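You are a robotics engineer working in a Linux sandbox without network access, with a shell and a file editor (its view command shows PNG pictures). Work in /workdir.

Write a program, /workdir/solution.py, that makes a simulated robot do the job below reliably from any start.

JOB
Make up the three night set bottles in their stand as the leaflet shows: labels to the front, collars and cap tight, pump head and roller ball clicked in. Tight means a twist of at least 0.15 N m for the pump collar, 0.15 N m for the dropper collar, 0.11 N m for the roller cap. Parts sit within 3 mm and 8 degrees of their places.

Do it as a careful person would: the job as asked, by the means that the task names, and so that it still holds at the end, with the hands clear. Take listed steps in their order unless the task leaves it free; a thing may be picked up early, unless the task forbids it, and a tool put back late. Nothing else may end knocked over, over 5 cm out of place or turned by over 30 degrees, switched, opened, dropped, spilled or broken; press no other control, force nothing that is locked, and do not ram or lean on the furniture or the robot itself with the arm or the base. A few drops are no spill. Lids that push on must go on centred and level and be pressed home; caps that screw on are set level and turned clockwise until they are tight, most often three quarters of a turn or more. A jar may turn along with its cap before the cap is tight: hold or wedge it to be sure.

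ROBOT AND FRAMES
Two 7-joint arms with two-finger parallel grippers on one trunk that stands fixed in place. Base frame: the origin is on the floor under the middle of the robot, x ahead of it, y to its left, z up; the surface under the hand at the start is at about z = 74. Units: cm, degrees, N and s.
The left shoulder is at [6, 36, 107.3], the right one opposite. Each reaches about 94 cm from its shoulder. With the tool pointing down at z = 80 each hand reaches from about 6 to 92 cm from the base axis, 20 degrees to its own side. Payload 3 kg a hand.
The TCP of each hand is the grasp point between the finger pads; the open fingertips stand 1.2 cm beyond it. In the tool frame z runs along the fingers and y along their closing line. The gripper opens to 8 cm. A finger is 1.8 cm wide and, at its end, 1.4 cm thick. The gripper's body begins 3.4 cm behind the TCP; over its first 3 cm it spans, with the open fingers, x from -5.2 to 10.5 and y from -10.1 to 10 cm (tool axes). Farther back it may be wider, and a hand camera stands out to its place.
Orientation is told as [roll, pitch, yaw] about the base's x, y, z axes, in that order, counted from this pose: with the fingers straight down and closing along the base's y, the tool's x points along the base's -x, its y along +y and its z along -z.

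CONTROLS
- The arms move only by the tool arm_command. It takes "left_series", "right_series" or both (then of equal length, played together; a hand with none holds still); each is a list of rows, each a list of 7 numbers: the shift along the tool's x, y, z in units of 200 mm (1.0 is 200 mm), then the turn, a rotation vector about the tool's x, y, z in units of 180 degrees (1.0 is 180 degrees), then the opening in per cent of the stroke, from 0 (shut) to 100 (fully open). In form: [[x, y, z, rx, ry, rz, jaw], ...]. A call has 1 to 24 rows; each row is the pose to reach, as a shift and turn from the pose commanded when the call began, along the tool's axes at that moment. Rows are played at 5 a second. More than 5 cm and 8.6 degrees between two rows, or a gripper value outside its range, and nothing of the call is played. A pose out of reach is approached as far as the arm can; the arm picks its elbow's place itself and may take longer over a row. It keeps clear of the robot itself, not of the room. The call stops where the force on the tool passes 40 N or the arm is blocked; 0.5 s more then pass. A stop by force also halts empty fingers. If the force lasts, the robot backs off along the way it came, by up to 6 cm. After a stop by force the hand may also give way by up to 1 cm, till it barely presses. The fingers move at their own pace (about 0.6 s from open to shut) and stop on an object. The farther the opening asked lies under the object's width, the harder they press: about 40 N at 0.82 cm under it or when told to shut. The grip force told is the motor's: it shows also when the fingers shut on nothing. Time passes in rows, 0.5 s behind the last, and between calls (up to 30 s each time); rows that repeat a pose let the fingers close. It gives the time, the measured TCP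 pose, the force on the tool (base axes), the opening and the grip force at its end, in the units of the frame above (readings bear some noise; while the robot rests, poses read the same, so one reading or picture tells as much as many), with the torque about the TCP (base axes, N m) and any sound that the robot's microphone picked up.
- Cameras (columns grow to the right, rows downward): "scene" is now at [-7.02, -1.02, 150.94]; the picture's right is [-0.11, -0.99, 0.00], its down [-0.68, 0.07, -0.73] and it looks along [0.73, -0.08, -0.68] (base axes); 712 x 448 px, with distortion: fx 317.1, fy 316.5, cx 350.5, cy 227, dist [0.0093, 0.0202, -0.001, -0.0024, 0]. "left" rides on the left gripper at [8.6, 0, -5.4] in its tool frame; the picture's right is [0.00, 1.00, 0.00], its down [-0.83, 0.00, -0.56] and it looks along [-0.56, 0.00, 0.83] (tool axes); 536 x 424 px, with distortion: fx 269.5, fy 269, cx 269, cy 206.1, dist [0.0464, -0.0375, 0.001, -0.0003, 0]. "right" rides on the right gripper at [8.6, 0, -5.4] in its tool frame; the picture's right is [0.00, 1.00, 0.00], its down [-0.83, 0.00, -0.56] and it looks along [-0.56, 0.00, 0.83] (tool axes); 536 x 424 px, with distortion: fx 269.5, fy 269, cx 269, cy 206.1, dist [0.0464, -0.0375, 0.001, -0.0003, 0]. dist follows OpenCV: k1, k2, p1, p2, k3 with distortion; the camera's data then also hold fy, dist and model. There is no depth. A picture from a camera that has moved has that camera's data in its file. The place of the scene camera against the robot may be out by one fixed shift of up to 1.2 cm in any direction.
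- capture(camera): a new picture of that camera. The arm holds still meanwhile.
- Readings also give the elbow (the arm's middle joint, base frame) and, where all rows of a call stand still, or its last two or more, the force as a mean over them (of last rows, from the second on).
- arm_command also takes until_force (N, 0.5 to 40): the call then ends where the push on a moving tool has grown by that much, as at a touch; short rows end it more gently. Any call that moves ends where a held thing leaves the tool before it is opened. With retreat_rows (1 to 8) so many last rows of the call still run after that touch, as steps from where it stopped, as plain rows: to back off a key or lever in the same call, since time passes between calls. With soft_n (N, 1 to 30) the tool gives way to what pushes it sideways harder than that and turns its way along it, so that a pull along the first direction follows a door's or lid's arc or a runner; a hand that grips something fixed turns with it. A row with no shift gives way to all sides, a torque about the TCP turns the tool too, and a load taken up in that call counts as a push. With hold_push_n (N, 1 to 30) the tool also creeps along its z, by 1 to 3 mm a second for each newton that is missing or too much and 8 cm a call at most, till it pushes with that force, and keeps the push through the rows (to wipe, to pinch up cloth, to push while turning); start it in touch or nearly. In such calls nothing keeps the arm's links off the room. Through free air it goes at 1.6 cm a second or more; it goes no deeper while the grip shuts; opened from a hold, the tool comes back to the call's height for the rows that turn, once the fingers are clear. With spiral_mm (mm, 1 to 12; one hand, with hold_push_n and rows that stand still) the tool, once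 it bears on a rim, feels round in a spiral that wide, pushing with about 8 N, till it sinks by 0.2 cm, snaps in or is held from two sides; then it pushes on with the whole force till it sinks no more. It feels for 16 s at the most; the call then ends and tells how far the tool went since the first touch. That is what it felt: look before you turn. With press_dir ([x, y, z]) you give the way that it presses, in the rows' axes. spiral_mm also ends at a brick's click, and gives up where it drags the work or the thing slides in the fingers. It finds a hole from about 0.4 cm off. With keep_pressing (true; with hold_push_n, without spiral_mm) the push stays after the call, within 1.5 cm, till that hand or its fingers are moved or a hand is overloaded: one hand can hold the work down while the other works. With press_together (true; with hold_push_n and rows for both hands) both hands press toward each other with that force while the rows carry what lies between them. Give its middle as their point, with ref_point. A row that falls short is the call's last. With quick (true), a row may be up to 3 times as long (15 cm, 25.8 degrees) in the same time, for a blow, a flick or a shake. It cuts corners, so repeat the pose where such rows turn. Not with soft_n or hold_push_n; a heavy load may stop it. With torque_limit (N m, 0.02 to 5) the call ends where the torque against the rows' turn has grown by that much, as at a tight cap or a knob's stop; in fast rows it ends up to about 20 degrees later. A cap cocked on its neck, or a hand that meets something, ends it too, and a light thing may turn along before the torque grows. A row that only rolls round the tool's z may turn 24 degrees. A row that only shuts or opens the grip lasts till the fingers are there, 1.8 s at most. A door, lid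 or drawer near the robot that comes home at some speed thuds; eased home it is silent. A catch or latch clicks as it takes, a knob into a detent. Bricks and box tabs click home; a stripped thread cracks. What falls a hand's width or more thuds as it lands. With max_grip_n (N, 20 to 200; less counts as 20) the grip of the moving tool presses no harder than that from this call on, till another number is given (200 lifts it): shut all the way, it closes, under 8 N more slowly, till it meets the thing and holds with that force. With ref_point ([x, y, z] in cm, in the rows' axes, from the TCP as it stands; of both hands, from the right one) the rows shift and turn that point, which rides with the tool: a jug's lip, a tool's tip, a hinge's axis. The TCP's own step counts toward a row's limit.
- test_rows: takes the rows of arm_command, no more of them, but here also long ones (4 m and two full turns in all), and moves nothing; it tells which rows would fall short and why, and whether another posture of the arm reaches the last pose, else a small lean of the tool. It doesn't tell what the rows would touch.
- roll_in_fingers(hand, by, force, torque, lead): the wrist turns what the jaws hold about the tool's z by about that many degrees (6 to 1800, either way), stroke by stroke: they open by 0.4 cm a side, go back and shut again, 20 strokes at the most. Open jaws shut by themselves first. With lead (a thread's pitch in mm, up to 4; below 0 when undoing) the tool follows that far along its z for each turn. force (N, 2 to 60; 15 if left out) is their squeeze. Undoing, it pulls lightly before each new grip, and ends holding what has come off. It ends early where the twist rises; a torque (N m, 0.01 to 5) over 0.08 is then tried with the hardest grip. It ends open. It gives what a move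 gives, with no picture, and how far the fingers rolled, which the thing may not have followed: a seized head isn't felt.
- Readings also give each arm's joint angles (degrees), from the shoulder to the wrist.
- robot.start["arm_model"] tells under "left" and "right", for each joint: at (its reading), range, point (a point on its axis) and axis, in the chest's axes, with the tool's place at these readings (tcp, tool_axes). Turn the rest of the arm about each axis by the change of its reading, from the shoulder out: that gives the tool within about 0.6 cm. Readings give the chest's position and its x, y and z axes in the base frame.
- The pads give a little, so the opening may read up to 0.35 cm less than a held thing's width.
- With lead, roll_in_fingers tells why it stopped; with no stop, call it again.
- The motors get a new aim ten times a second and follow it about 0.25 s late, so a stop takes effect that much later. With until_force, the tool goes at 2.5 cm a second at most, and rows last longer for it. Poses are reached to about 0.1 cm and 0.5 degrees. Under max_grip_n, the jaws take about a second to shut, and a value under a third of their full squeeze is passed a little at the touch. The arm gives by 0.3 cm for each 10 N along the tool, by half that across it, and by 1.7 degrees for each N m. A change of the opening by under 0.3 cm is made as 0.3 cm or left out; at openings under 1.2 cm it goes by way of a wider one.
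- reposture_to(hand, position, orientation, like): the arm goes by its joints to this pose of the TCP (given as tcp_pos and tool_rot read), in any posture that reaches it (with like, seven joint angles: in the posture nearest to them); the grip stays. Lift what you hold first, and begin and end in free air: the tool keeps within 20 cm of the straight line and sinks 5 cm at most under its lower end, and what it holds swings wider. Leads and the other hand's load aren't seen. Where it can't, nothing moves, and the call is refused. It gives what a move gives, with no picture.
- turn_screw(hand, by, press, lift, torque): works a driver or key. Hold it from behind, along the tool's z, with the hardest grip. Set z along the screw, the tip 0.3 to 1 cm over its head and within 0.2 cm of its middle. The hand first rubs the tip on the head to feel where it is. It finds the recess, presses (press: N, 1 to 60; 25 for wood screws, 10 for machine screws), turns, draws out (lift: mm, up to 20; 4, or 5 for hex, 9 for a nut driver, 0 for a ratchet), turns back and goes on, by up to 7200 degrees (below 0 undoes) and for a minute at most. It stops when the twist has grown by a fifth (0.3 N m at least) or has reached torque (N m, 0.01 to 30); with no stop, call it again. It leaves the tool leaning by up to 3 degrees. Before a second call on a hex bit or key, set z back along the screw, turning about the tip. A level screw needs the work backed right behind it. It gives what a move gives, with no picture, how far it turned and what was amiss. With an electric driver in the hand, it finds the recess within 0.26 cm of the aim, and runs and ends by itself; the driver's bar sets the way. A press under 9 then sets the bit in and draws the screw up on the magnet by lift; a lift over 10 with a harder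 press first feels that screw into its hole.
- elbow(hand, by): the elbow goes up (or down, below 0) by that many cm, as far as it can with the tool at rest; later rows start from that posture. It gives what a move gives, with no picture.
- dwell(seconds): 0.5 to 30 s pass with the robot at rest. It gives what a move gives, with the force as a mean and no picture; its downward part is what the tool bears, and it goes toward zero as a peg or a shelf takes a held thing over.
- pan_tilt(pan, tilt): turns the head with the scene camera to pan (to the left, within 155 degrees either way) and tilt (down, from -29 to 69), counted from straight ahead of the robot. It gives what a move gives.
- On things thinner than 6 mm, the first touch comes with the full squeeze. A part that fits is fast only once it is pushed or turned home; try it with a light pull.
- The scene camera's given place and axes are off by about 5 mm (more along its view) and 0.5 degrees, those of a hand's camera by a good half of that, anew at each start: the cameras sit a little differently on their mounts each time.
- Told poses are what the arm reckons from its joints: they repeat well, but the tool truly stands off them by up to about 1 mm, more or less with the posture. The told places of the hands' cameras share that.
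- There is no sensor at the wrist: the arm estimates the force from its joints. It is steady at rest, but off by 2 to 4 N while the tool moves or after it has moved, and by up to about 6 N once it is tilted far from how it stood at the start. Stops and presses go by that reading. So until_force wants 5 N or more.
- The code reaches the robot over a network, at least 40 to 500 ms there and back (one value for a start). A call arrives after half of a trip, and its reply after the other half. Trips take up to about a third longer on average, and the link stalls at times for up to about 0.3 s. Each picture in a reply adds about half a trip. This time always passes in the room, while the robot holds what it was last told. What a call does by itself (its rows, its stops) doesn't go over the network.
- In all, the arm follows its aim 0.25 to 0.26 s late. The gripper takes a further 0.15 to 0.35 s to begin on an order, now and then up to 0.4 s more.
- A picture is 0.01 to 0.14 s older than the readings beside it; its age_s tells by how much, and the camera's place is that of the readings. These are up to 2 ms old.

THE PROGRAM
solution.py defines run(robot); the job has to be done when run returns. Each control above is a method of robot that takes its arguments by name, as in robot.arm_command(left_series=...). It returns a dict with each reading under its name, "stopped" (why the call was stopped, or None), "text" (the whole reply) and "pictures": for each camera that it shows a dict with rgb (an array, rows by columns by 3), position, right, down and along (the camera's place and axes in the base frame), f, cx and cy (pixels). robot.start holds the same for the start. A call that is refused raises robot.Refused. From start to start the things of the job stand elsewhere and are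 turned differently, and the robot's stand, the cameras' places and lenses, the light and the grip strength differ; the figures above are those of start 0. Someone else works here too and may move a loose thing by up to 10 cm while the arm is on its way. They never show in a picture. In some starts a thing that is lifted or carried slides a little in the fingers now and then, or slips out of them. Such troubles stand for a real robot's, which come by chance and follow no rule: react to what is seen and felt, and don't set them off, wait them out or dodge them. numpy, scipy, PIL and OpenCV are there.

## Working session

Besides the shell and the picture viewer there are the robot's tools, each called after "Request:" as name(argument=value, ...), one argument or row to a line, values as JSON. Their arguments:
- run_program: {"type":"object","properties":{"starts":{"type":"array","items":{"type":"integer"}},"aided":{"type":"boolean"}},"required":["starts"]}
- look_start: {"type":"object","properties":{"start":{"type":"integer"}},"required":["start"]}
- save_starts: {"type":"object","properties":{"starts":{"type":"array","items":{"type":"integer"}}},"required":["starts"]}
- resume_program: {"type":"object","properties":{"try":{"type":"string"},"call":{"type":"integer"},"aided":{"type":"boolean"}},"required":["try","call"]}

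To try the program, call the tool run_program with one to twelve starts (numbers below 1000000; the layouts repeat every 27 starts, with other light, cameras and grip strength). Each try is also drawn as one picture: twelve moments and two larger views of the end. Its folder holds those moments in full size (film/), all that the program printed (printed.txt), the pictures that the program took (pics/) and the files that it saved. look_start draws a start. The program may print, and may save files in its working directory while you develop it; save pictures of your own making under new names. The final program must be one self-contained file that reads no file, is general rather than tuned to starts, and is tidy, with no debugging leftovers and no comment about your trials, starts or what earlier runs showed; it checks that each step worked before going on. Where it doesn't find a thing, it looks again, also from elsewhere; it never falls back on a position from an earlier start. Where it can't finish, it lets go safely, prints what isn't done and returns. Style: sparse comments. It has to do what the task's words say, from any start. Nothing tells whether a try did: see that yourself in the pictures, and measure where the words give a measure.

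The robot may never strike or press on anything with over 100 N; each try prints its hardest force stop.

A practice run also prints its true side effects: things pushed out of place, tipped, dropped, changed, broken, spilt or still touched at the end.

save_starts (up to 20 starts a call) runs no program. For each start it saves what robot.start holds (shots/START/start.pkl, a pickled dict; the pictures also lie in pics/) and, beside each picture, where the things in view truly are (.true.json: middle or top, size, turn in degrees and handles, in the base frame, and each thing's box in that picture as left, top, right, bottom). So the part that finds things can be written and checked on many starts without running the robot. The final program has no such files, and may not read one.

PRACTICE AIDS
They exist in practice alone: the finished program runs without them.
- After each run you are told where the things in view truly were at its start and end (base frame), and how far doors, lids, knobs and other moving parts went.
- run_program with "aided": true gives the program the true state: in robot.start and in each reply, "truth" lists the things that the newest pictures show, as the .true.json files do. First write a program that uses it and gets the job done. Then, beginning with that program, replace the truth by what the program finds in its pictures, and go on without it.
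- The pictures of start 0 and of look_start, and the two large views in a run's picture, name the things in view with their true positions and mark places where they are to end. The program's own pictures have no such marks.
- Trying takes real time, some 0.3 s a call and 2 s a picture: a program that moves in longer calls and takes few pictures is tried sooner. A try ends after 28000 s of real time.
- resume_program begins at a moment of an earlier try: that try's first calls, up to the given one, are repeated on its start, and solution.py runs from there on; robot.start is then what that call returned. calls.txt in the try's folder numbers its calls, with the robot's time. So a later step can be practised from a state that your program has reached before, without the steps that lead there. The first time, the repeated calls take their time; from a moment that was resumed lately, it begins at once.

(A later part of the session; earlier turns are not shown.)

```bash
cd /workdir; for s in 3 21; do echo "#### $s"; grep -av "^\[[0-9]*\]   " runs/068_start$s/log.txt | sed -n '/fit_part pump collar/,$p' | grep -av "track_stand\|still_there\|inspect" | cut -c1-170 | head -60; done
```

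```text
#### 3
[154] == fit_part pump collar
[162] -- measure pump collar [69.05 36.98 74.39] e[ 0.05 -0.02 -0.01] tilt 0.0/0 fit[0.75] like[0.59]
[169] -- pick pump collar left yaw 0 pitch 0 gap 3.13
[173] -- check_load pump collar False [73.53 10.56 88.84] e[ 0.03  0.06 -0.06] tilt 0.2/0 fit[0.44]
[179] -- check_load pump collar False [73.51 10.47 85.71] e[ 0.11 -0.03  0.01] tilt 0.4/0 fit[0.54]
[182] -- lower pump collar left -0.16 [-0.    0.08 -0.16]
[184] == start_thread
[192] -- feel_collar -0.08 z 87.5
[200] -- feel_collar -0.07 z 87.51
[208] -- feel_collar -0.09 z 87.49
[218] -- feel_collar -0.08 z 87.5
[228] -- feel_collar -0.10 z 87.48
[243] -- feel_collar 0.12 z 87.71
[251] -- feel_collar -0.11 z 87.48
[261] -- feel_collar -0.10 z 87.49
[269] -- feel_collar -0.10 z 87.49
[278] -- feel_collar -0.10 z 87.49
[299] -- feel_collar -0.06 z 87.52
[307] -- feel_collar -0.07 z 87.51
[316] -- feel_collar -0.08 z 87.5
[325] -- feel_collar -0.05 z 87.53
[337] -- feel_collar -0.10 z 87.48
[356] -- feel_collar -0.07 z 87.5
[365] -- feel_collar -0.07 z 87.5
[375] -- feel_collar -0.07 z 87.5
[385] -- feel_collar -0.08 z 87.49
[394] -- feel_collar -0.08 z 87.49
[410] -- feel_collar -0.08 z 87.49
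[419] -- feel_collar -0.05 z 87.52
[428] -- feel_collar -0.08 z 87.49
[439] -- feel_collar 0.04 z 87.61
[450] -- feel_collar -0.05 z 87.52
[467] -- feel_collar -0.12 z 87.49
[475] -- feel_collar -0.13 z 87.48
[486] -- feel_collar -0.11 z 87.5
[498] -- feel_collar -0.10 z 87.51
[511] -- feel_collar -0.08 z 87.53
[526] -- feel_collar -0.14 z 87.51
[538] -- feel_collar -0.15 z 87.5
[553] -- feel_collar -0.27 z 87.38
[554] == screw pump collar
[566] -- stroke pump collar (150, 11, 0.3) 29 True Tz 0.07 
[567] -- thread_left pump collar 0.94 true [73.4, 10.5, 85.4] y159.0 t1 stand -94.0 fit[0.62]
[576] -- stroke pump collar (25, 18, 1.0) 25 False Tz -0.05 
[577] -- thread_left pump collar 1.05 true [73.4, 10.5, 85.4] y133.0 t2 stand -94.0 fit[0.27]
[585] -- stroke pump collar (150, 11, 0.3) 150 False Tz 0.02 
[586] -- thread_left pump collar 0.89 true [73.4, 10.6, 85.4] y-15.0 t2 stand -95.0 fit[0.63]
[594] -- stroke pump collar (150, 11, 0.3) 150 False Tz 0.0 
[595] -- thread_left pump collar 0.95 true [73.4, 10.5, 85.4] y-162.0 t2 stand -95.0 fit[0.64]
[602] -- stroke pump collar (150, 11, 0.3) 150 False Tz 0.13 
[603] -- thread_left pump collar 0.91 true [73.4, 10.6, 85.4] y48.0 t1 stand -95.0 fit[0.65]
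[612] -- stroke pump collar (150, 11, 0.3) 150 False Tz -0.24 
[613] -- thread_left pump collar 0.89 true [73.4, 10.6, 85.4] y-101.0 t0 stand -95.0 fit[0.71]
[613] !! the pump collar isn't on its thread
[613] == let_go
[613] == fit_part pump collar
[622] -- measure pump collar [73.48 10.61 84.57] e[0.08 0.01 0.07] tilt 0.3/0 fit[0.5] like[0.42]
[629] -- pick pump collar left yaw -5 pitch 0 gap 3.1
[633] -- check_load pump collar False [73.54 10.64 88.66] e[0.04 0.04 0.06] tilt 0.2/0 fit[0.45]
[637] -- lower pump collar left -0.03 [-0.02 -0.02 -0.03]
#### 21
[431] == fit_part pump collar
[439] -- measure pump collar [76.87 26.29 74.5 ] e[0.07 0.09 0.1 ] tilt 0.0/0 fit[0.78] like[0.6]
[445] -- pick pump collar left yaw 0 pitch 0 gap 3.1
[449] -- check_load pump collar False [67.06  1.86 88.95] e[0.16 0.06 0.15] tilt 0.0/0 fit[0.46]
[453] -- lower pump collar left -0.07 [ 0.03  0.07 -0.07]
[455] == start_thread
[463] -- feel_collar -0.12 z 87.58
[474] -- feel_collar -0.12 z 87.58
[484] -- feel_collar -0.11 z 87.59
[496] -- feel_collar -0.12 z 87.58
[505] -- feel_collar -0.11 z 87.59
[521] -- feel_collar 0.09 z 87.79
[531] -- feel_collar -0.13 z 87.57
[547] -- feel_collar -0.13 z 87.57
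[556] -- feel_collar -0.12 z 87.58
[565] -- feel_collar -0.12 z 87.58
[581] -- feel_collar -0.15 z 87.57
[594] -- feel_collar -0.15 z 87.57
[605] -- feel_collar -0.15 z 87.57
[622] -- feel_collar -0.13 z 87.59
[632] -- feel_collar -0.14 z 87.58
[649] -- feel_collar -0.10 z 87.59
[656] -- feel_collar -0.12 z 87.57
[667] -- feel_collar -0.10 z 87.59
[683] -- feel_collar -0.12 z 87.57
[692] -- feel_collar -0.11 z 87.58
[716] -- feel_collar -0.12 z 87.58
[727] -- feel_collar -0.13 z 87.57
[736] -- feel_collar -0.13 z 87.57
[750] -- feel_collar -0.16 z 87.54
[763] -- feel_collar -0.11 z 87.59
[783] -- feel_collar -0.13 z 87.58
[796] -- feel_collar -0.13 z 87.58
[807] -- feel_collar -0.12 z 87.59
[816] -- feel_collar -0.12 z 87.59
[826] -- feel_collar -0.14 z 87.57
[844] -- feel_collar -0.14 z 87.58
[853] -- feel_collar -0.14 z 87.58
[862] -- feel_collar -0.13 z 87.59
[870] -- feel_collar -0.14 z 87.58
[885] -- feel_collar -0.12 z 87.6
[904] -- feel_collar -0.15 z 87.59
[914] -- feel_collar -0.17 z 87.57
[928] -- feel_collar -0.16 z 87.58
[937] -- feel_collar -0.15 z 87.59
[946] -- feel_collar -0.16 z 87.58
[950] !! the pump collar doesn't find its thread
[950] == let_go
[950] == fit_part pump collar
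[950] == start_thread
[958] -- feel_collar -0.16 z 87.59
[971] -- feel_collar -0.19 z 87.56
[981] -- feel_collar -0.19 z 87.56
[990] -- feel_collar -0.18 z 87.57
[1007] -- feel_collar -0.19 z 87.56
[1023] -- feel_collar -0.10 z 87.59
[1036] -- feel_collar -0.12 z 87.57
[1052] -- feel_collar -0.13 z 87.56
[1062] -- feel_collar -0.12 z 87.57
[1074] -- feel_collar -0.12 z 87.57
```

```bash
cd /workdir; ls dev; wc -l dev/*.py; cat dev/arm.py
```

```text
arm.py
bench.py
build.sh
calib.py
core.py
data.py
dbg.py
dims.pkl
exp1.py
exp2.py
exp3.py
exp4.py
exp5.py
exp6.py
exp7.py
exp8.py
find.py
fitdims.py
fl.sh
head5.py
head6.py
job.py
lib0.py
lv.py
mk.sh
mkres.py
mont.py
mounts.pkl
obs.py
obs2.py
obs3.py
off.py
old
res.py
shapes.py
shp.py
sl.sh
t1.py
t10.py
t11.py
t12.py
t13.py
t14.py
t15.py
t16.py
t17.py
t18.py
t19.py
t2.py
t20.py
t21.py
t3.py
t4.py
t5.py
t6.py
t7.py
t8.py
t9.py
tr.py
x1.py
x2.py
x3.py
x4.py
x5.py
x6.py
x7.py
x8.py
   197 dev/arm.py
   285 dev/bench.py
    48 dev/calib.py
   345 dev/core.py
    34 dev/data.py
    96 dev/dbg.py
   103 dev/exp1.py
    41 dev/exp2.py
   149 dev/exp3.py
   141 dev/exp4.py
   133 dev/exp5.py
   126 dev/exp6.py
   140 dev/exp7.py
    22 dev/exp8.py
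    74 dev/find.py
    43 dev/fitdims.py
   117 dev/head5.py
   131 dev/head6.py
   324 dev/job.py
    26 dev/lib0.py
    11 dev/lv.py
    37 dev/mkres.py
    18 dev/mont.py
    27 dev/obs.py
    13 dev/obs2.py
     7 dev/obs3.py
    33 dev/off.py
    19 dev/res.py
   137 dev/shapes.py
    45 dev/shp.py
    13 dev/t1.py
    16 dev/t10.py
    11 dev/t11.py
    34 dev/t12.py
     7 dev/t13.py
    10 dev/t14.py
     9 dev/t15.py
    22 dev/t16.py
    10 dev/t17.py
    55 dev/t18.py
    12 dev/t19.py
    32 dev/t2.py
     9 dev/t20.py
     6 dev/t21.py
    26 dev/t3.py
    12 dev/t4.py
    41 dev/t5.py
     8 dev/t6.py
    25 dev/t7.py
    16 dev/t8.py
    10 dev/t9.py
     8 dev/tr.py
    38 dev/x1.py
    37 dev/x2.py
    38 dev/x3.py
    36 dev/x4.py
    41 dev/x5.py
    46 dev/x6.py
    35 dev/x7.py
    25 dev/x8.py
  3610 total


class Trouble(Exception):
    pass


class Slipped(Trouble):
    pass


def tool_axes(yaw=0.0, pitch=0.0):
    return about_z(yaw) @ turn([0, pitch, 0]) @ TOOL_DOWN


def rotvec(matrix):
    return Rotation.from_matrix(matrix).as_rotvec(degrees=True)


class Hold:
    """How a gripped thing sits in the tool's frame."""

    def __init__(self, name, body, pos, axes):
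        self.name, self.offset, self.axes = name, (body.pos - pos) @ axes, axes.T @ body.axes
        self.offset[1] *= name == "stand"

    def body(self, pos, axes):
        return Body(SHAPES[self.name], pos + axes @ self.offset, axes @ self.axes)

    def tool_pose(self, body):
        axes = body.axes @ self.axes.T
        return body.pos - axes @ self.offset, axes


class Arm:
    def __init__(self, robot, readings, side):
        self.robot, self.readings, self.side = robot, readings, side
        self.sign = 1 if side == "left" else -1
        self.opening, self.hold, self.sounds = 8.0, None, ""
        self.mount, self.level = np.zeros(6), TABLE
        self.eye_in_tool = (readings["pictures"][side]["position"] - self.pos) @ self.axes
        model = readings["arm_model"][side]
        shoulder, elbow, wrist = np.array(model["point"])[[1, 3, 5]]
        self.shoulder = shoulder + readings["chest position"]
        self.span = np.linalg.norm(elbow - shoulder) + np.linalg.norm(wrist - elbow)
        hand, along = model["tcp"] - wrist, np.array(model["axis"][6])
        self.hand_length, self.hand_offset = abs(hand @ along), np.linalg.norm(np.cross(hand, along))

    pos = property(lambda self: np.array(self.readings[self.side + "_tcp_pos"], float))
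    force = property(lambda self: np.array(self.readings[self.side + "_ft_force"], float))
    twist = property(lambda self: self.readings[self.side + "_ft_torque"][2])
    gap = property(lambda self: self.readings[self.side + "_finger_gap"])
    yaw = property(lambda self: self.wrist_yaw(self.pos, self.axes))
    load = property(lambda self: self.hold.body(self.pos, self.axes))

    @property
    def axes(self):
        return Rotation.from_euler("xyz", self.readings[self.side + "_tool_rot"], degrees=True).as_matrix() @ TOOL_DOWN

    def middle_yaw(self, pos):
        return math.degrees(math.atan2(pos[1] - self.shoulder[1], pos[0] - self.shoulder[0])) - 45 * self.sign

    def wrist_yaw(self, pos, axes):
        """The tool's yaw, counted the way round that the wrist can get there."""
        middle = self.middle_yaw(pos)
        return middle + wrap(math.degrees(math.atan2(-axes[0, 1], axes[1, 1])) - middle)

    def wrist_room(self, pos, axes):
        return 145 - abs(self.wrist_yaw(pos, axes) - self.middle_yaw(pos))

    def reach(self, pos, axes=TOOL_DOWN):
        """How much farther the arm could stretch at this pose."""
        way = (pos - self.shoulder) @ axes - self.hand_length * UP
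        return self.span - math.hypot(way[2], math.hypot(*way[:2]) - self.hand_offset)

    def drawn_in(self, pos, axes):
        return pos + unit((self.shoulder - pos) * (1, 1, 0)) * max(1.5 - self.reach(pos, axes), 0) * 1.1

    def call(self, control, **arguments):
        try:
            reply = getattr(self.robot, control)(**arguments)
        except self.robot.Refused as refusal:
            raise Trouble(f"a call was refused: {refusal}") from refusal
        self.readings.update(reply)
        self.sounds += str(reply.get("heard") or "")
        if self.hold and self.gap < 0.3:
            name, self.hold = self.hold.name, None
            raise Slipped(f"the {name} slipped out of the fingers")
        return reply

    def play_rows(self, rows, **options):
        jaw = float(np.clip(self.opening / 0.08, 0, 100))
        return self.call("arm_command", **{self.side + "_series": [[*map(float, row), jaw] for row in rows]}, **options)

    def play(self, steps, **options):
        """Plays (shift, turn) steps given in base axes, counted from the pose last commanded."""
        axes = self.axes
        return self.play_rows([np.r_[shift @ axes / 20, spin @ axes / 180] for shift, spin in steps], **options)

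    def stay(self, rows=2, **options):
        return self.play_rows(np.zeros((rows, 6)), **options)

    def roll(self, angle, step, **options):
        """Turns about the tool's own axis; clockwise from above where the angle is positive."""
        n = math.ceil(abs(angle) / step + 0.01)
        return self.play_rows([(0, 0, 0, 0, 0, angle * (i + 1) / n / 180) for i in range(n)], **options)

    def shift(self, shift, step=1.0, **options):
        n = int(np.clip(math.ceil(np.linalg.norm(shift) / step), 1, 24))
        return self.play([(shift * (i + 1) / n, np.zeros(3)) for i in range(n)], **options)

    def move(self, pos, axes=None, step=4.0, **options):
        axes = self.axes if axes is None else axes
        shift, spin = pos - self.pos, rotvec(axes @ self.axes.T)
        swing = self.wrist_yaw(pos, axes) - self.yaw
        n = math.ceil(max(np.linalg.norm(shift) / step, max(np.linalg.norm(spin), abs(swing)) / 7.5) * 1.3 + 0.01)
        if n > 24:
            self.move(self.pos + shift / 2, about_z(swing / 2) @ self.axes, step, **options)
            return self.move(pos, axes, step, **options)
        t = np.arange(1, n + 1) / n
        t = t - 0.3 * np.sin(2 * np.pi * t) / (2 * np.pi)
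        reply = self.play([(shift * k, spin * k) for k in t], **options)
        if reply["stopped"]:
            self.stay(3)
            raise Trouble(f"the {self.side} arm was stopped: {reply['stopped']}")

    def settle(self, pos, axes, point=np.zeros(3), within=0.03):
        """Hops till a point of the tool stands where the pose wants it; the arm ignores smaller steps."""
        goal = pos + axes @ point
        for attempt in range(8):
            miss, spin = goal - self.pos - self.axes @ point, rotvec(axes @ self.axes.T)
            if np.linalg.norm(miss) > 1.5 or np.linalg.norm(spin) > 5:
                raise Trouble(f"the {self.side} arm doesn't get to its place")
            askew = np.linalg.norm(spin) > 0.5 and attempt < 3
            if np.linalg.norm(miss[:2]) < within + 0.004 * attempt and abs(miss[2]) < 0.12 and not askew:
                break
            spin = spin * askew
            shift = miss * (0.7 if np.linalg.norm(miss) < 0.15 else 1) - np.cross(np.radians(spin), self.axes @ point)
            self.play([(shift + 0.25 * UP, spin + UP * askew), (shift, spin)])

    def touch_down(self, z, force=6):
        """Lowers the tool to a little under z, or till it bears on something."""
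        if self.pos[2] - z > 2 and self.shift(UP * (z + 1.2 - self.pos[2]), 0.3, until_force=force)["stopped"]:
            self.shift(0.2 * UP)
        for _ in range(4):
            if self.pos[2] < z - 0.25 or self.shift(UP * max(z - 0.5 - self.pos[2], -2.4), 0.1, until_force=force)["stopped"]:
                break

    def ease(self):
        """Takes back a push that is left on the tool."""
        if self.force[2] > 6:
            self.shift(UP * (self.force[2] - 3) / 18, 0.3)

    def open(self, gap):
        self.opening, self.hold = min(gap, 8.0), None
        self.stay(3)

    def grip(self, force):
        self.opening = 0.0
        self.stay(4, max_grip_n=force)

    def fingers(self, shape):
        return [Body(SHAPES[shape], self.pos + self.axes[:, 1] * k * self.gap / 2, self.axes * (1, k, 1)) for k in (1, -1)]

    def look(self):
        picture = self.call("capture", camera=self.side)["pictures"][self.side]
        blockers = self.fingers("finger") + ([self.load] if self.hold else [])
        view = View(dict(picture, position=self.pos + self.axes @ self.eye_in_tool), self.mount, blockers)
        view.pads = self.fingers("pad")
        return view

    def pose_to_see(self, point, distance, yaw, pitch=0.0):
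        axes = tool_axes(yaw, pitch)
        return self.drawn_in(point - axes @ (np.array([-0.45, 0, 0.893]) * distance + self.eye_in_tool), axes), axes


def box_distance(points, boxes):
    return np.linalg.norm(np.maximum(np.maximum(boxes[:, :1] - points, points - boxes[:, 1:]), 0), axis=2).min(0)


class Obstacles:
    def __init__(self, bodies, floor):
        self.points = np.vstack([body.world(body.shape.surface) for body in bodies] + [np.zeros(3)])
        self.floor = floor

    def room(self, pos, axes, gap, hold=None):
        """The least distance from the hand, and from what it holds, to these things; at most 3 cm."""
        points = self.points[np.linalg.norm(self.points[:, :2] - pos[:2], axis=1) < 16]
        fingers = FINGER_BOXES + (0, gap / 2, 0)
        fingers[0, 1, 2] = 1.2
        boxes, local = np.vstack([fingers, PALM_BOXES]), (points - pos) @ axes
        local[:, 1] = np.abs(local[:, 1])
        distance = box_distance(local, boxes)
        if hold:
            body = hold.body(pos, axes)
            distance = np.minimum(distance, box_distance((points - body.pos) @ body.axes, body.shape.bounds[None]))
        lowest = pos[2] + (boxes * axes[2]).min(1).sum(1).min()
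        return min(np.min(distance, initial=3.0), 10 * (lowest - self.floor))
```

```bash
cd /workdir; cat dev/job.py
```

```text
# the height of the grip over a cap's seat while turning, and the twist that counts as tight, with a margin
TURNING = {"pump collar": (2.0, 0.3), "dropper collar": (2.5, 0.3), "roller cap": (2.6, 0.25)}
CLICKING = ("pump head", "roller ball")


class Job(Bench):
    def __init__(self, robot):
        super().__init__(robot)
        self.taken_from, self.loose_collar = None, None

    def attempt(self, step, *arguments):
        for tries_left in reversed(range(6)):
            try:
                return step(*arguments)
            except Trouble as trouble:
                print(trouble)
                self.let_go()
                if not tries_left:
                    raise

    def let_go(self):
        """Puts a held thing back where it came from, and lifts the hands off the work."""
        for arm in self.arms:
            try:
                arm.ease()
                if arm.hold:
                    self.lift(arm)
                    self.put_down(arm, self.taken_from)
            except Trouble as trouble:
                print(trouble)
            self.release(arm)

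    def choose_arm(self, name, goal):
        pos = self.things[name].pos
        arm = max(self.arms, key=lambda arm: (self.plan_grip(arm, name, goal)[0] > -0.4, arm.reach(pos)))
        self.give_way_to(arm)
        return arm

    def close_on(self, arm, name, pos, axes):
        part, body = PARTS[name], self.things[name]
        arm.opening = part.width + 1.4
        self.travel(arm, np.r_[pos[:2], body.pos[2] + body.shape.bounds[1, 2] + 2.6], axes)
        if not self.still_there(name, [arm.look()]):
            raise Trouble(f"the {name} has moved")
        arm.move(pos + 0.3 * UP, axes, 1.0, until_force=10)
        arm.settle(pos, axes, within=0.05)
        arm.grip(part.force)
        if not -0.4 < arm.gap - part.width < 0.2:
            raise Trouble(f"the grip missed the {name}")
        arm.hold = Hold(name, body, arm.pos, arm.axes)

    def pick(self, arm, name, goal):
        ease, pos, axes = self.plan_grip(arm, name, goal)
        if ease < -0.8:
            raise Trouble(f"the {name} is out of reach")
        self.close_on(arm, name, pos, axes)
        self.taken_from = arm.load
        self.lift(arm)

    def lift(self, arm):
        arm.move(arm.pos + UP * (1 + length_below(arm.hold.name)), step=1.5)

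    def check_load(self, arm, view):
        """Notes it if the held thing has slid in the fingers, and tells whether it has."""
        body, frame = arm.load, tool_axes(arm.yaw)
        pivot = (arm.pos - body.pos) @ body.axes
        snap(body, [view], (0, 0, (-0.3, 1.8)), 0.06, [(0, angle, 0) for angle in (-6, -3, 0, 3, 6)], frame=frame, pivot=pivot)
        fit(body, [view], (0.03, 0.03, 0.2), (0.3, 3), 0.3, frame=frame, pivot=pivot)
        slid = abs(body.world(pivot)[2] - arm.pos[2]) > 0.25
        if slid:
            arm.hold = Hold(arm.hold.name, body, arm.pos, arm.axes)
        return slid

    def hover(self, arm, goal):
        """Brings the held thing over its goal; returns the view from there."""
        rise = PARTS[arm.hold.name].entry + 3
        goal = self.best_turn(arm, arm.hold, goal, rise)[1]
        self.travel(arm, *arm.hold.tool_pose(goal.moved(rise * UP)))
        view = arm.look()
        self.check_load(arm, view)
        return view

    def lower(self, arm, goal, rest):
        """Sets the held thing down on its goal, feeling round for the way in where it catches."""
        name = arm.hold.name
        if name in ROUND:
            goal = goal.moved(spin=arm.load.yaw - goal.yaw)
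        height, tip = PARTS[name].entry, -length_below(name)
        for k in range(14):
            pos, axes = arm.hold.tool_pose(goal)
            start = pos + about_z(137.5 * k) @ (0.055 * math.sqrt(k), 0, height + 0.25)
            arm.move(start + 0.25 * UP, axes, 1.0)
            arm.settle(start, axes, arm.hold.offset + arm.hold.axes @ (tip * UP))
            arm.touch_down(pos[2], 14 if name == "pump head" else 6)
            if arm.pos[2] - pos[2] > rest + 0.25:
                self.check_load(arm, arm.look())
            if name in BOTTLES and arm.load.pos[2] - goal.pos[2] > 0.25:
                arm.stay(2, hold_push_n=8, spiral_mm=3, press_dir=list(-arm.axes[2]))
                arm.ease()
                arm.touch_down(arm.hold.tool_pose(goal)[0][2])
            height = arm.load.pos[2] - goal.pos[2]
            if height < rest + 0.25:
                return
        raise Trouble(f"the {name} doesn't go in")

    def release(self, arm):
        """Opens a little, and rises clear of what was between the fingers."""
        if arm.hold:
            name, load = arm.hold.name, arm.load
            if name == "stand":
                self.follow(name, Body(load.shape, np.r_[load.pos[:2], arm.level], about_z(load.yaw)))
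            else:
                self.things[name] = load
        if arm.opening == 0:
            arm.ease()
            arm.open(arm.gap + 1.0)
            arm.shift(3 * UP)

    def put_down(self, arm, goal):
        self.hover(arm, goal)
        self.lower(arm, goal, 0.0)
        self.release(arm)

    def bring_stand_near(self):
        """Moves the empty stand if the arms can't work on it upright where it is."""
        if self.reach_round(self.stand) > 2.5 and abs(wrap(self.stand.yaw + 90)) < 30:
            return
        arm = self.choose_arm("stand", self.stand)
        self.find_stand(arm)
        goal = self.place_for_stand(self.see(arm, self.stand.pos - (10, 0, 0), 34, 0))
        if goal is None:
            raise Trouble("there is no free place for the stand")
        arm = self.choose_arm("stand", goal)
        self.inspect(arm, "serum bottle")
        goal.pos[2] = arm.level
        self.pick(arm, "stand", goal)
        self.put_down(arm, goal)
        self.find_stand(arm)
        if apart(self.stand.pos, goal.pos) > 1.5:
            raise Trouble("the stand isn't where it was to go")

    def fit_part(self, name):
        if name not in self.things:
            self.search(name)
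        arm = self.choose_arm(name, self.place_of(name))
        if name not in self.mounted:
            self.mount(arm, name)
        if name == "pump collar":
            self.start_thread(arm)
        if name in TURNING:
            self.screw(arm, name)
        elif not self.sits(arm, name, PARTS[name].rest * (name == "pump stem")):
            if name not in CLICKING:
                self.mounted.remove(name)
            raise Trouble(f"the {name} doesn't sit right")

    def mount(self, arm, name):
        if name not in HOLDERS and self.plan_grip(arm, name, self.place_of(name))[0] < 0.2:
            spot = self.free_spot(arm, name)
            self.measure(arm, name)
            self.pick(arm, name, spot)
            self.put_down(arm, spot)
        self.inspect(arm, name)
        self.measure(arm, name)
        self.pick(arm, name, self.place_of(name))
        if not self.still_there("stand", [self.hover(arm, self.place_of(name))]):
            self.inspect(arm, name)
            self.hover(arm, self.place_of(name))
        arm.sounds = ""
        self.lower(arm, self.place_of(name), PARTS[name].rest)
        if name in CLICKING:
            self.click_in(arm, name)
        self.release(arm)
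        self.mounted.append(name)

    def click_in(self, arm, name):
        for force in (22, 30, 38, 40):
            if "snap" not in arm.sounds:
                arm.shift(-2.4 * UP, 0.1, until_force=force)
                arm.ease()
        if "snap" not in arm.sounds:
            raise Trouble(f"the {name} doesn't click in")

    def sits(self, arm, name, proud=0.0):
        """Looks whether a part sits in its place, level and the right way round."""
        views, body = self.inspect(arm, name), self.things[name]
        snap(body, views, (0.2, 0.2, (-0.6, 1.5)), 0.1, others=self.assembly)
        share = fit(body, views, 0.1, 2, 0 if name in ROUND else 3, self.assembly)
        if name in BOTTLES:
            turn_label_right(name, body, views)
        place = self.place_of(name)
        return (share > 0.3 and apart(body.pos, place.pos) < 0.3 and -0.3 < body.pos[2] - place.pos[2] < proud + 0.3
                and body.tilt < 8 and (name in ROUND or abs(wrap(body.yaw - place.yaw)) < 8))

    def feel_collar(self, arm, pos, axes):
        """How high over pos the hand stops with its fingertips on the pump collar, either side of the stem."""
        arm.opening = 1.9
        if apart(arm.pos, pos) > 1 or abs(wrap(arm.yaw - self.stand.yaw - 90)) > 10:
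            self.travel(arm, pos + 3 * UP, axes)
        arm.move(pos + 1.4 * UP, axes, 1.5, until_force=10)
        arm.settle(pos + 1.2 * UP, axes, within=0.04)
        arm.touch_down(pos[2] - 0.6)
        return arm.pos[2] - pos[2]

    def start_thread(self, arm):
        """The stem sits too snugly for a push to bring the collar to its thread; let slip in together, they get there."""
        for k in range(40):
            if k % 5 == 0:
                self.inspect(arm, "pump collar")
            pos, axes = self.things["lotion bottle"].world((0, 0, 12.7)), tool_axes(self.stand.yaw + 90)
            height = self.feel_collar(arm, pos, axes)
            if height > 0.25:
                self.level_collar(arm)
                continue
            if self.loose_collar is None:
                self.loose_collar = arm.pos[2]
            if arm.pos[2] < self.loose_collar - 0.09:
                arm.shift(3 * UP)
                return
            arm.settle(pos + (height + 0.25) * UP, axes, within=0.04)
            arm.grip(20)
            top = arm.pos + 3.5 * UP
            arm.move(top, axes, 2.0)
            arm.settle(top, axes)
            arm.open(1.9)
        raise Trouble("the pump collar doesn't find its thread")

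    def level_collar(self, arm):
        pos = self.things["lotion bottle"].world((0, 0, 11.4))
        for yaw in (-45 * arm.sign, 45 * arm.sign):
            arm.opening, axes = 5.0, tool_axes(self.stand.yaw + 90 + yaw)
            self.travel(arm, pos + 4 * UP, axes)
            arm.move(pos, axes, 1.0, until_force=10)
            arm.grip(30)
            arm.touch_down(pos[2] - 0.5)
            self.release(arm)

    def sweep(self, arm, name, pos):
        """The yaws between which the hand can turn a cap without meeting the other bottles."""
        obstacles, runs = self.obstacles(arm, at=pos), [[]]
        for yaw in arm.middle_yaw(pos) + np.arange(-135, 136, 5):
            if obstacles.room(pos, tool_axes(yaw), PARTS[name].width + 1.0) > 0.25:
                runs[-1].append(yaw)
            else:
                runs.append([])
        run = max(runs, key=len)[1:-1]
        if len(run) < 9:
            raise Trouble(f"there is no room to turn the {name}")
        yaws = sorted(run, key=abs)[:31]
        return max(yaws), min(yaws)

    def stroke(self, arm, name, most, press, limit):
        """Turns a cap clockwise, bearing down so that the stand stays; gives the angle, and whether the twist ended it."""
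        pos = self.seat_of(name) + TURNING[name][0] * UP
        first, last = self.sweep(arm, name, pos)
        arm.opening = PARTS[name].width + 1.0
        if arm.pos[2] > pos[2] + 1 or apart(arm.pos, pos) > 0.5:
            self.travel(arm, pos + 4.5 * UP, tool_axes(first))
            arm.move(pos + 0.3 * UP, tool_axes(first), 1.0, until_force=10)
        else:
            arm.roll(arm.yaw - first, 20)
        arm.settle(pos, tool_axes(first), within=0.04)
        arm.grip(40)
        if not -0.4 < arm.gap - PARTS[name].width < 0.2:
            raise Trouble(f"the grip missed the {name}")
        arm.shift(-press / 16 * UP, 0.3)
        stopped = arm.roll(min(most, first - last), 7, torque_limit=limit)["stopped"]
        angle = first - arm.yaw
        arm.ease()
        arm.open(PARTS[name].width + 1.0)
        return angle, bool(stopped)

    def seat_of(self, name):
        bottle = bottle_of(name)
        return self.things[bottle].world((0, 0, BOTTLES[bottle][5] - 1.25))

    def thread_left(self, arm, name):
        """Looks how far over its seat the cap between the fingers stands, and where the stand is now."""
        views = [arm.look()]
        if not self.track_stand(views, (BOTTLES[bottle_of(name)][0], 0, 0), 20):
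            views = self.inspect(arm, name)
        cap = self.things[name] = Body(SHAPES[name], self.seat_of(name), self.stand.axes)
        snap(cap, views, (0, 0, (-0.3, 1.6)), 0.05, others=self.assembly)
        fit(cap, views, (0.03, 0.03, 0.2), 1, 0, self.assembly)
        if name == "pump collar":
            self.things["pump stem"].pos = cap.pos + 1.25 * UP
        return cap.pos[2] - self.seat_of(name)[2]

    def screw(self, arm, name):
        """Turns a cap till it is down and twice stops the hand; a thread that is stiff at its start gets more force."""
        turned, stops, left = 0, 0, 1.0
        self.inspect(arm, name)
        for _ in range(40):
            stiff = stops and left > 0.4
            angle, stopped = self.stroke(arm, name, *((25, 18, 1.0) if stiff else (150, 11, TURNING[name][1])))
            left = self.thread_left(arm, name)
            turned, stops = turned + angle, stops * (angle < 45) + 1 if stopped else 0
            if stops > 1 and left < 0.25:
                return
            if left > 1.1 or left > 0.55 and turned > 550:
                self.mounted.remove(name)
                self.loose_collar = None
                raise Trouble(f"the {name} isn't on its thread")
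        raise Trouble(f"the {name} doesn't get tight")


def run(robot):
    job = Job(robot)
    open_steps = list(PARTS)[1:]
    try:
        job.attempt(job.survey)
        job.attempt(job.bring_stand_near)
        while open_steps:
            job.attempt(job.fit_part, open_steps[0])
            open_steps.pop(0)
    except Trouble:
        print("Not done:", ", ".join(open_steps))
    for arm in job.arms:
        try:
            job.park(arm)
        except Trouble as trouble:
            print(trouble)
```

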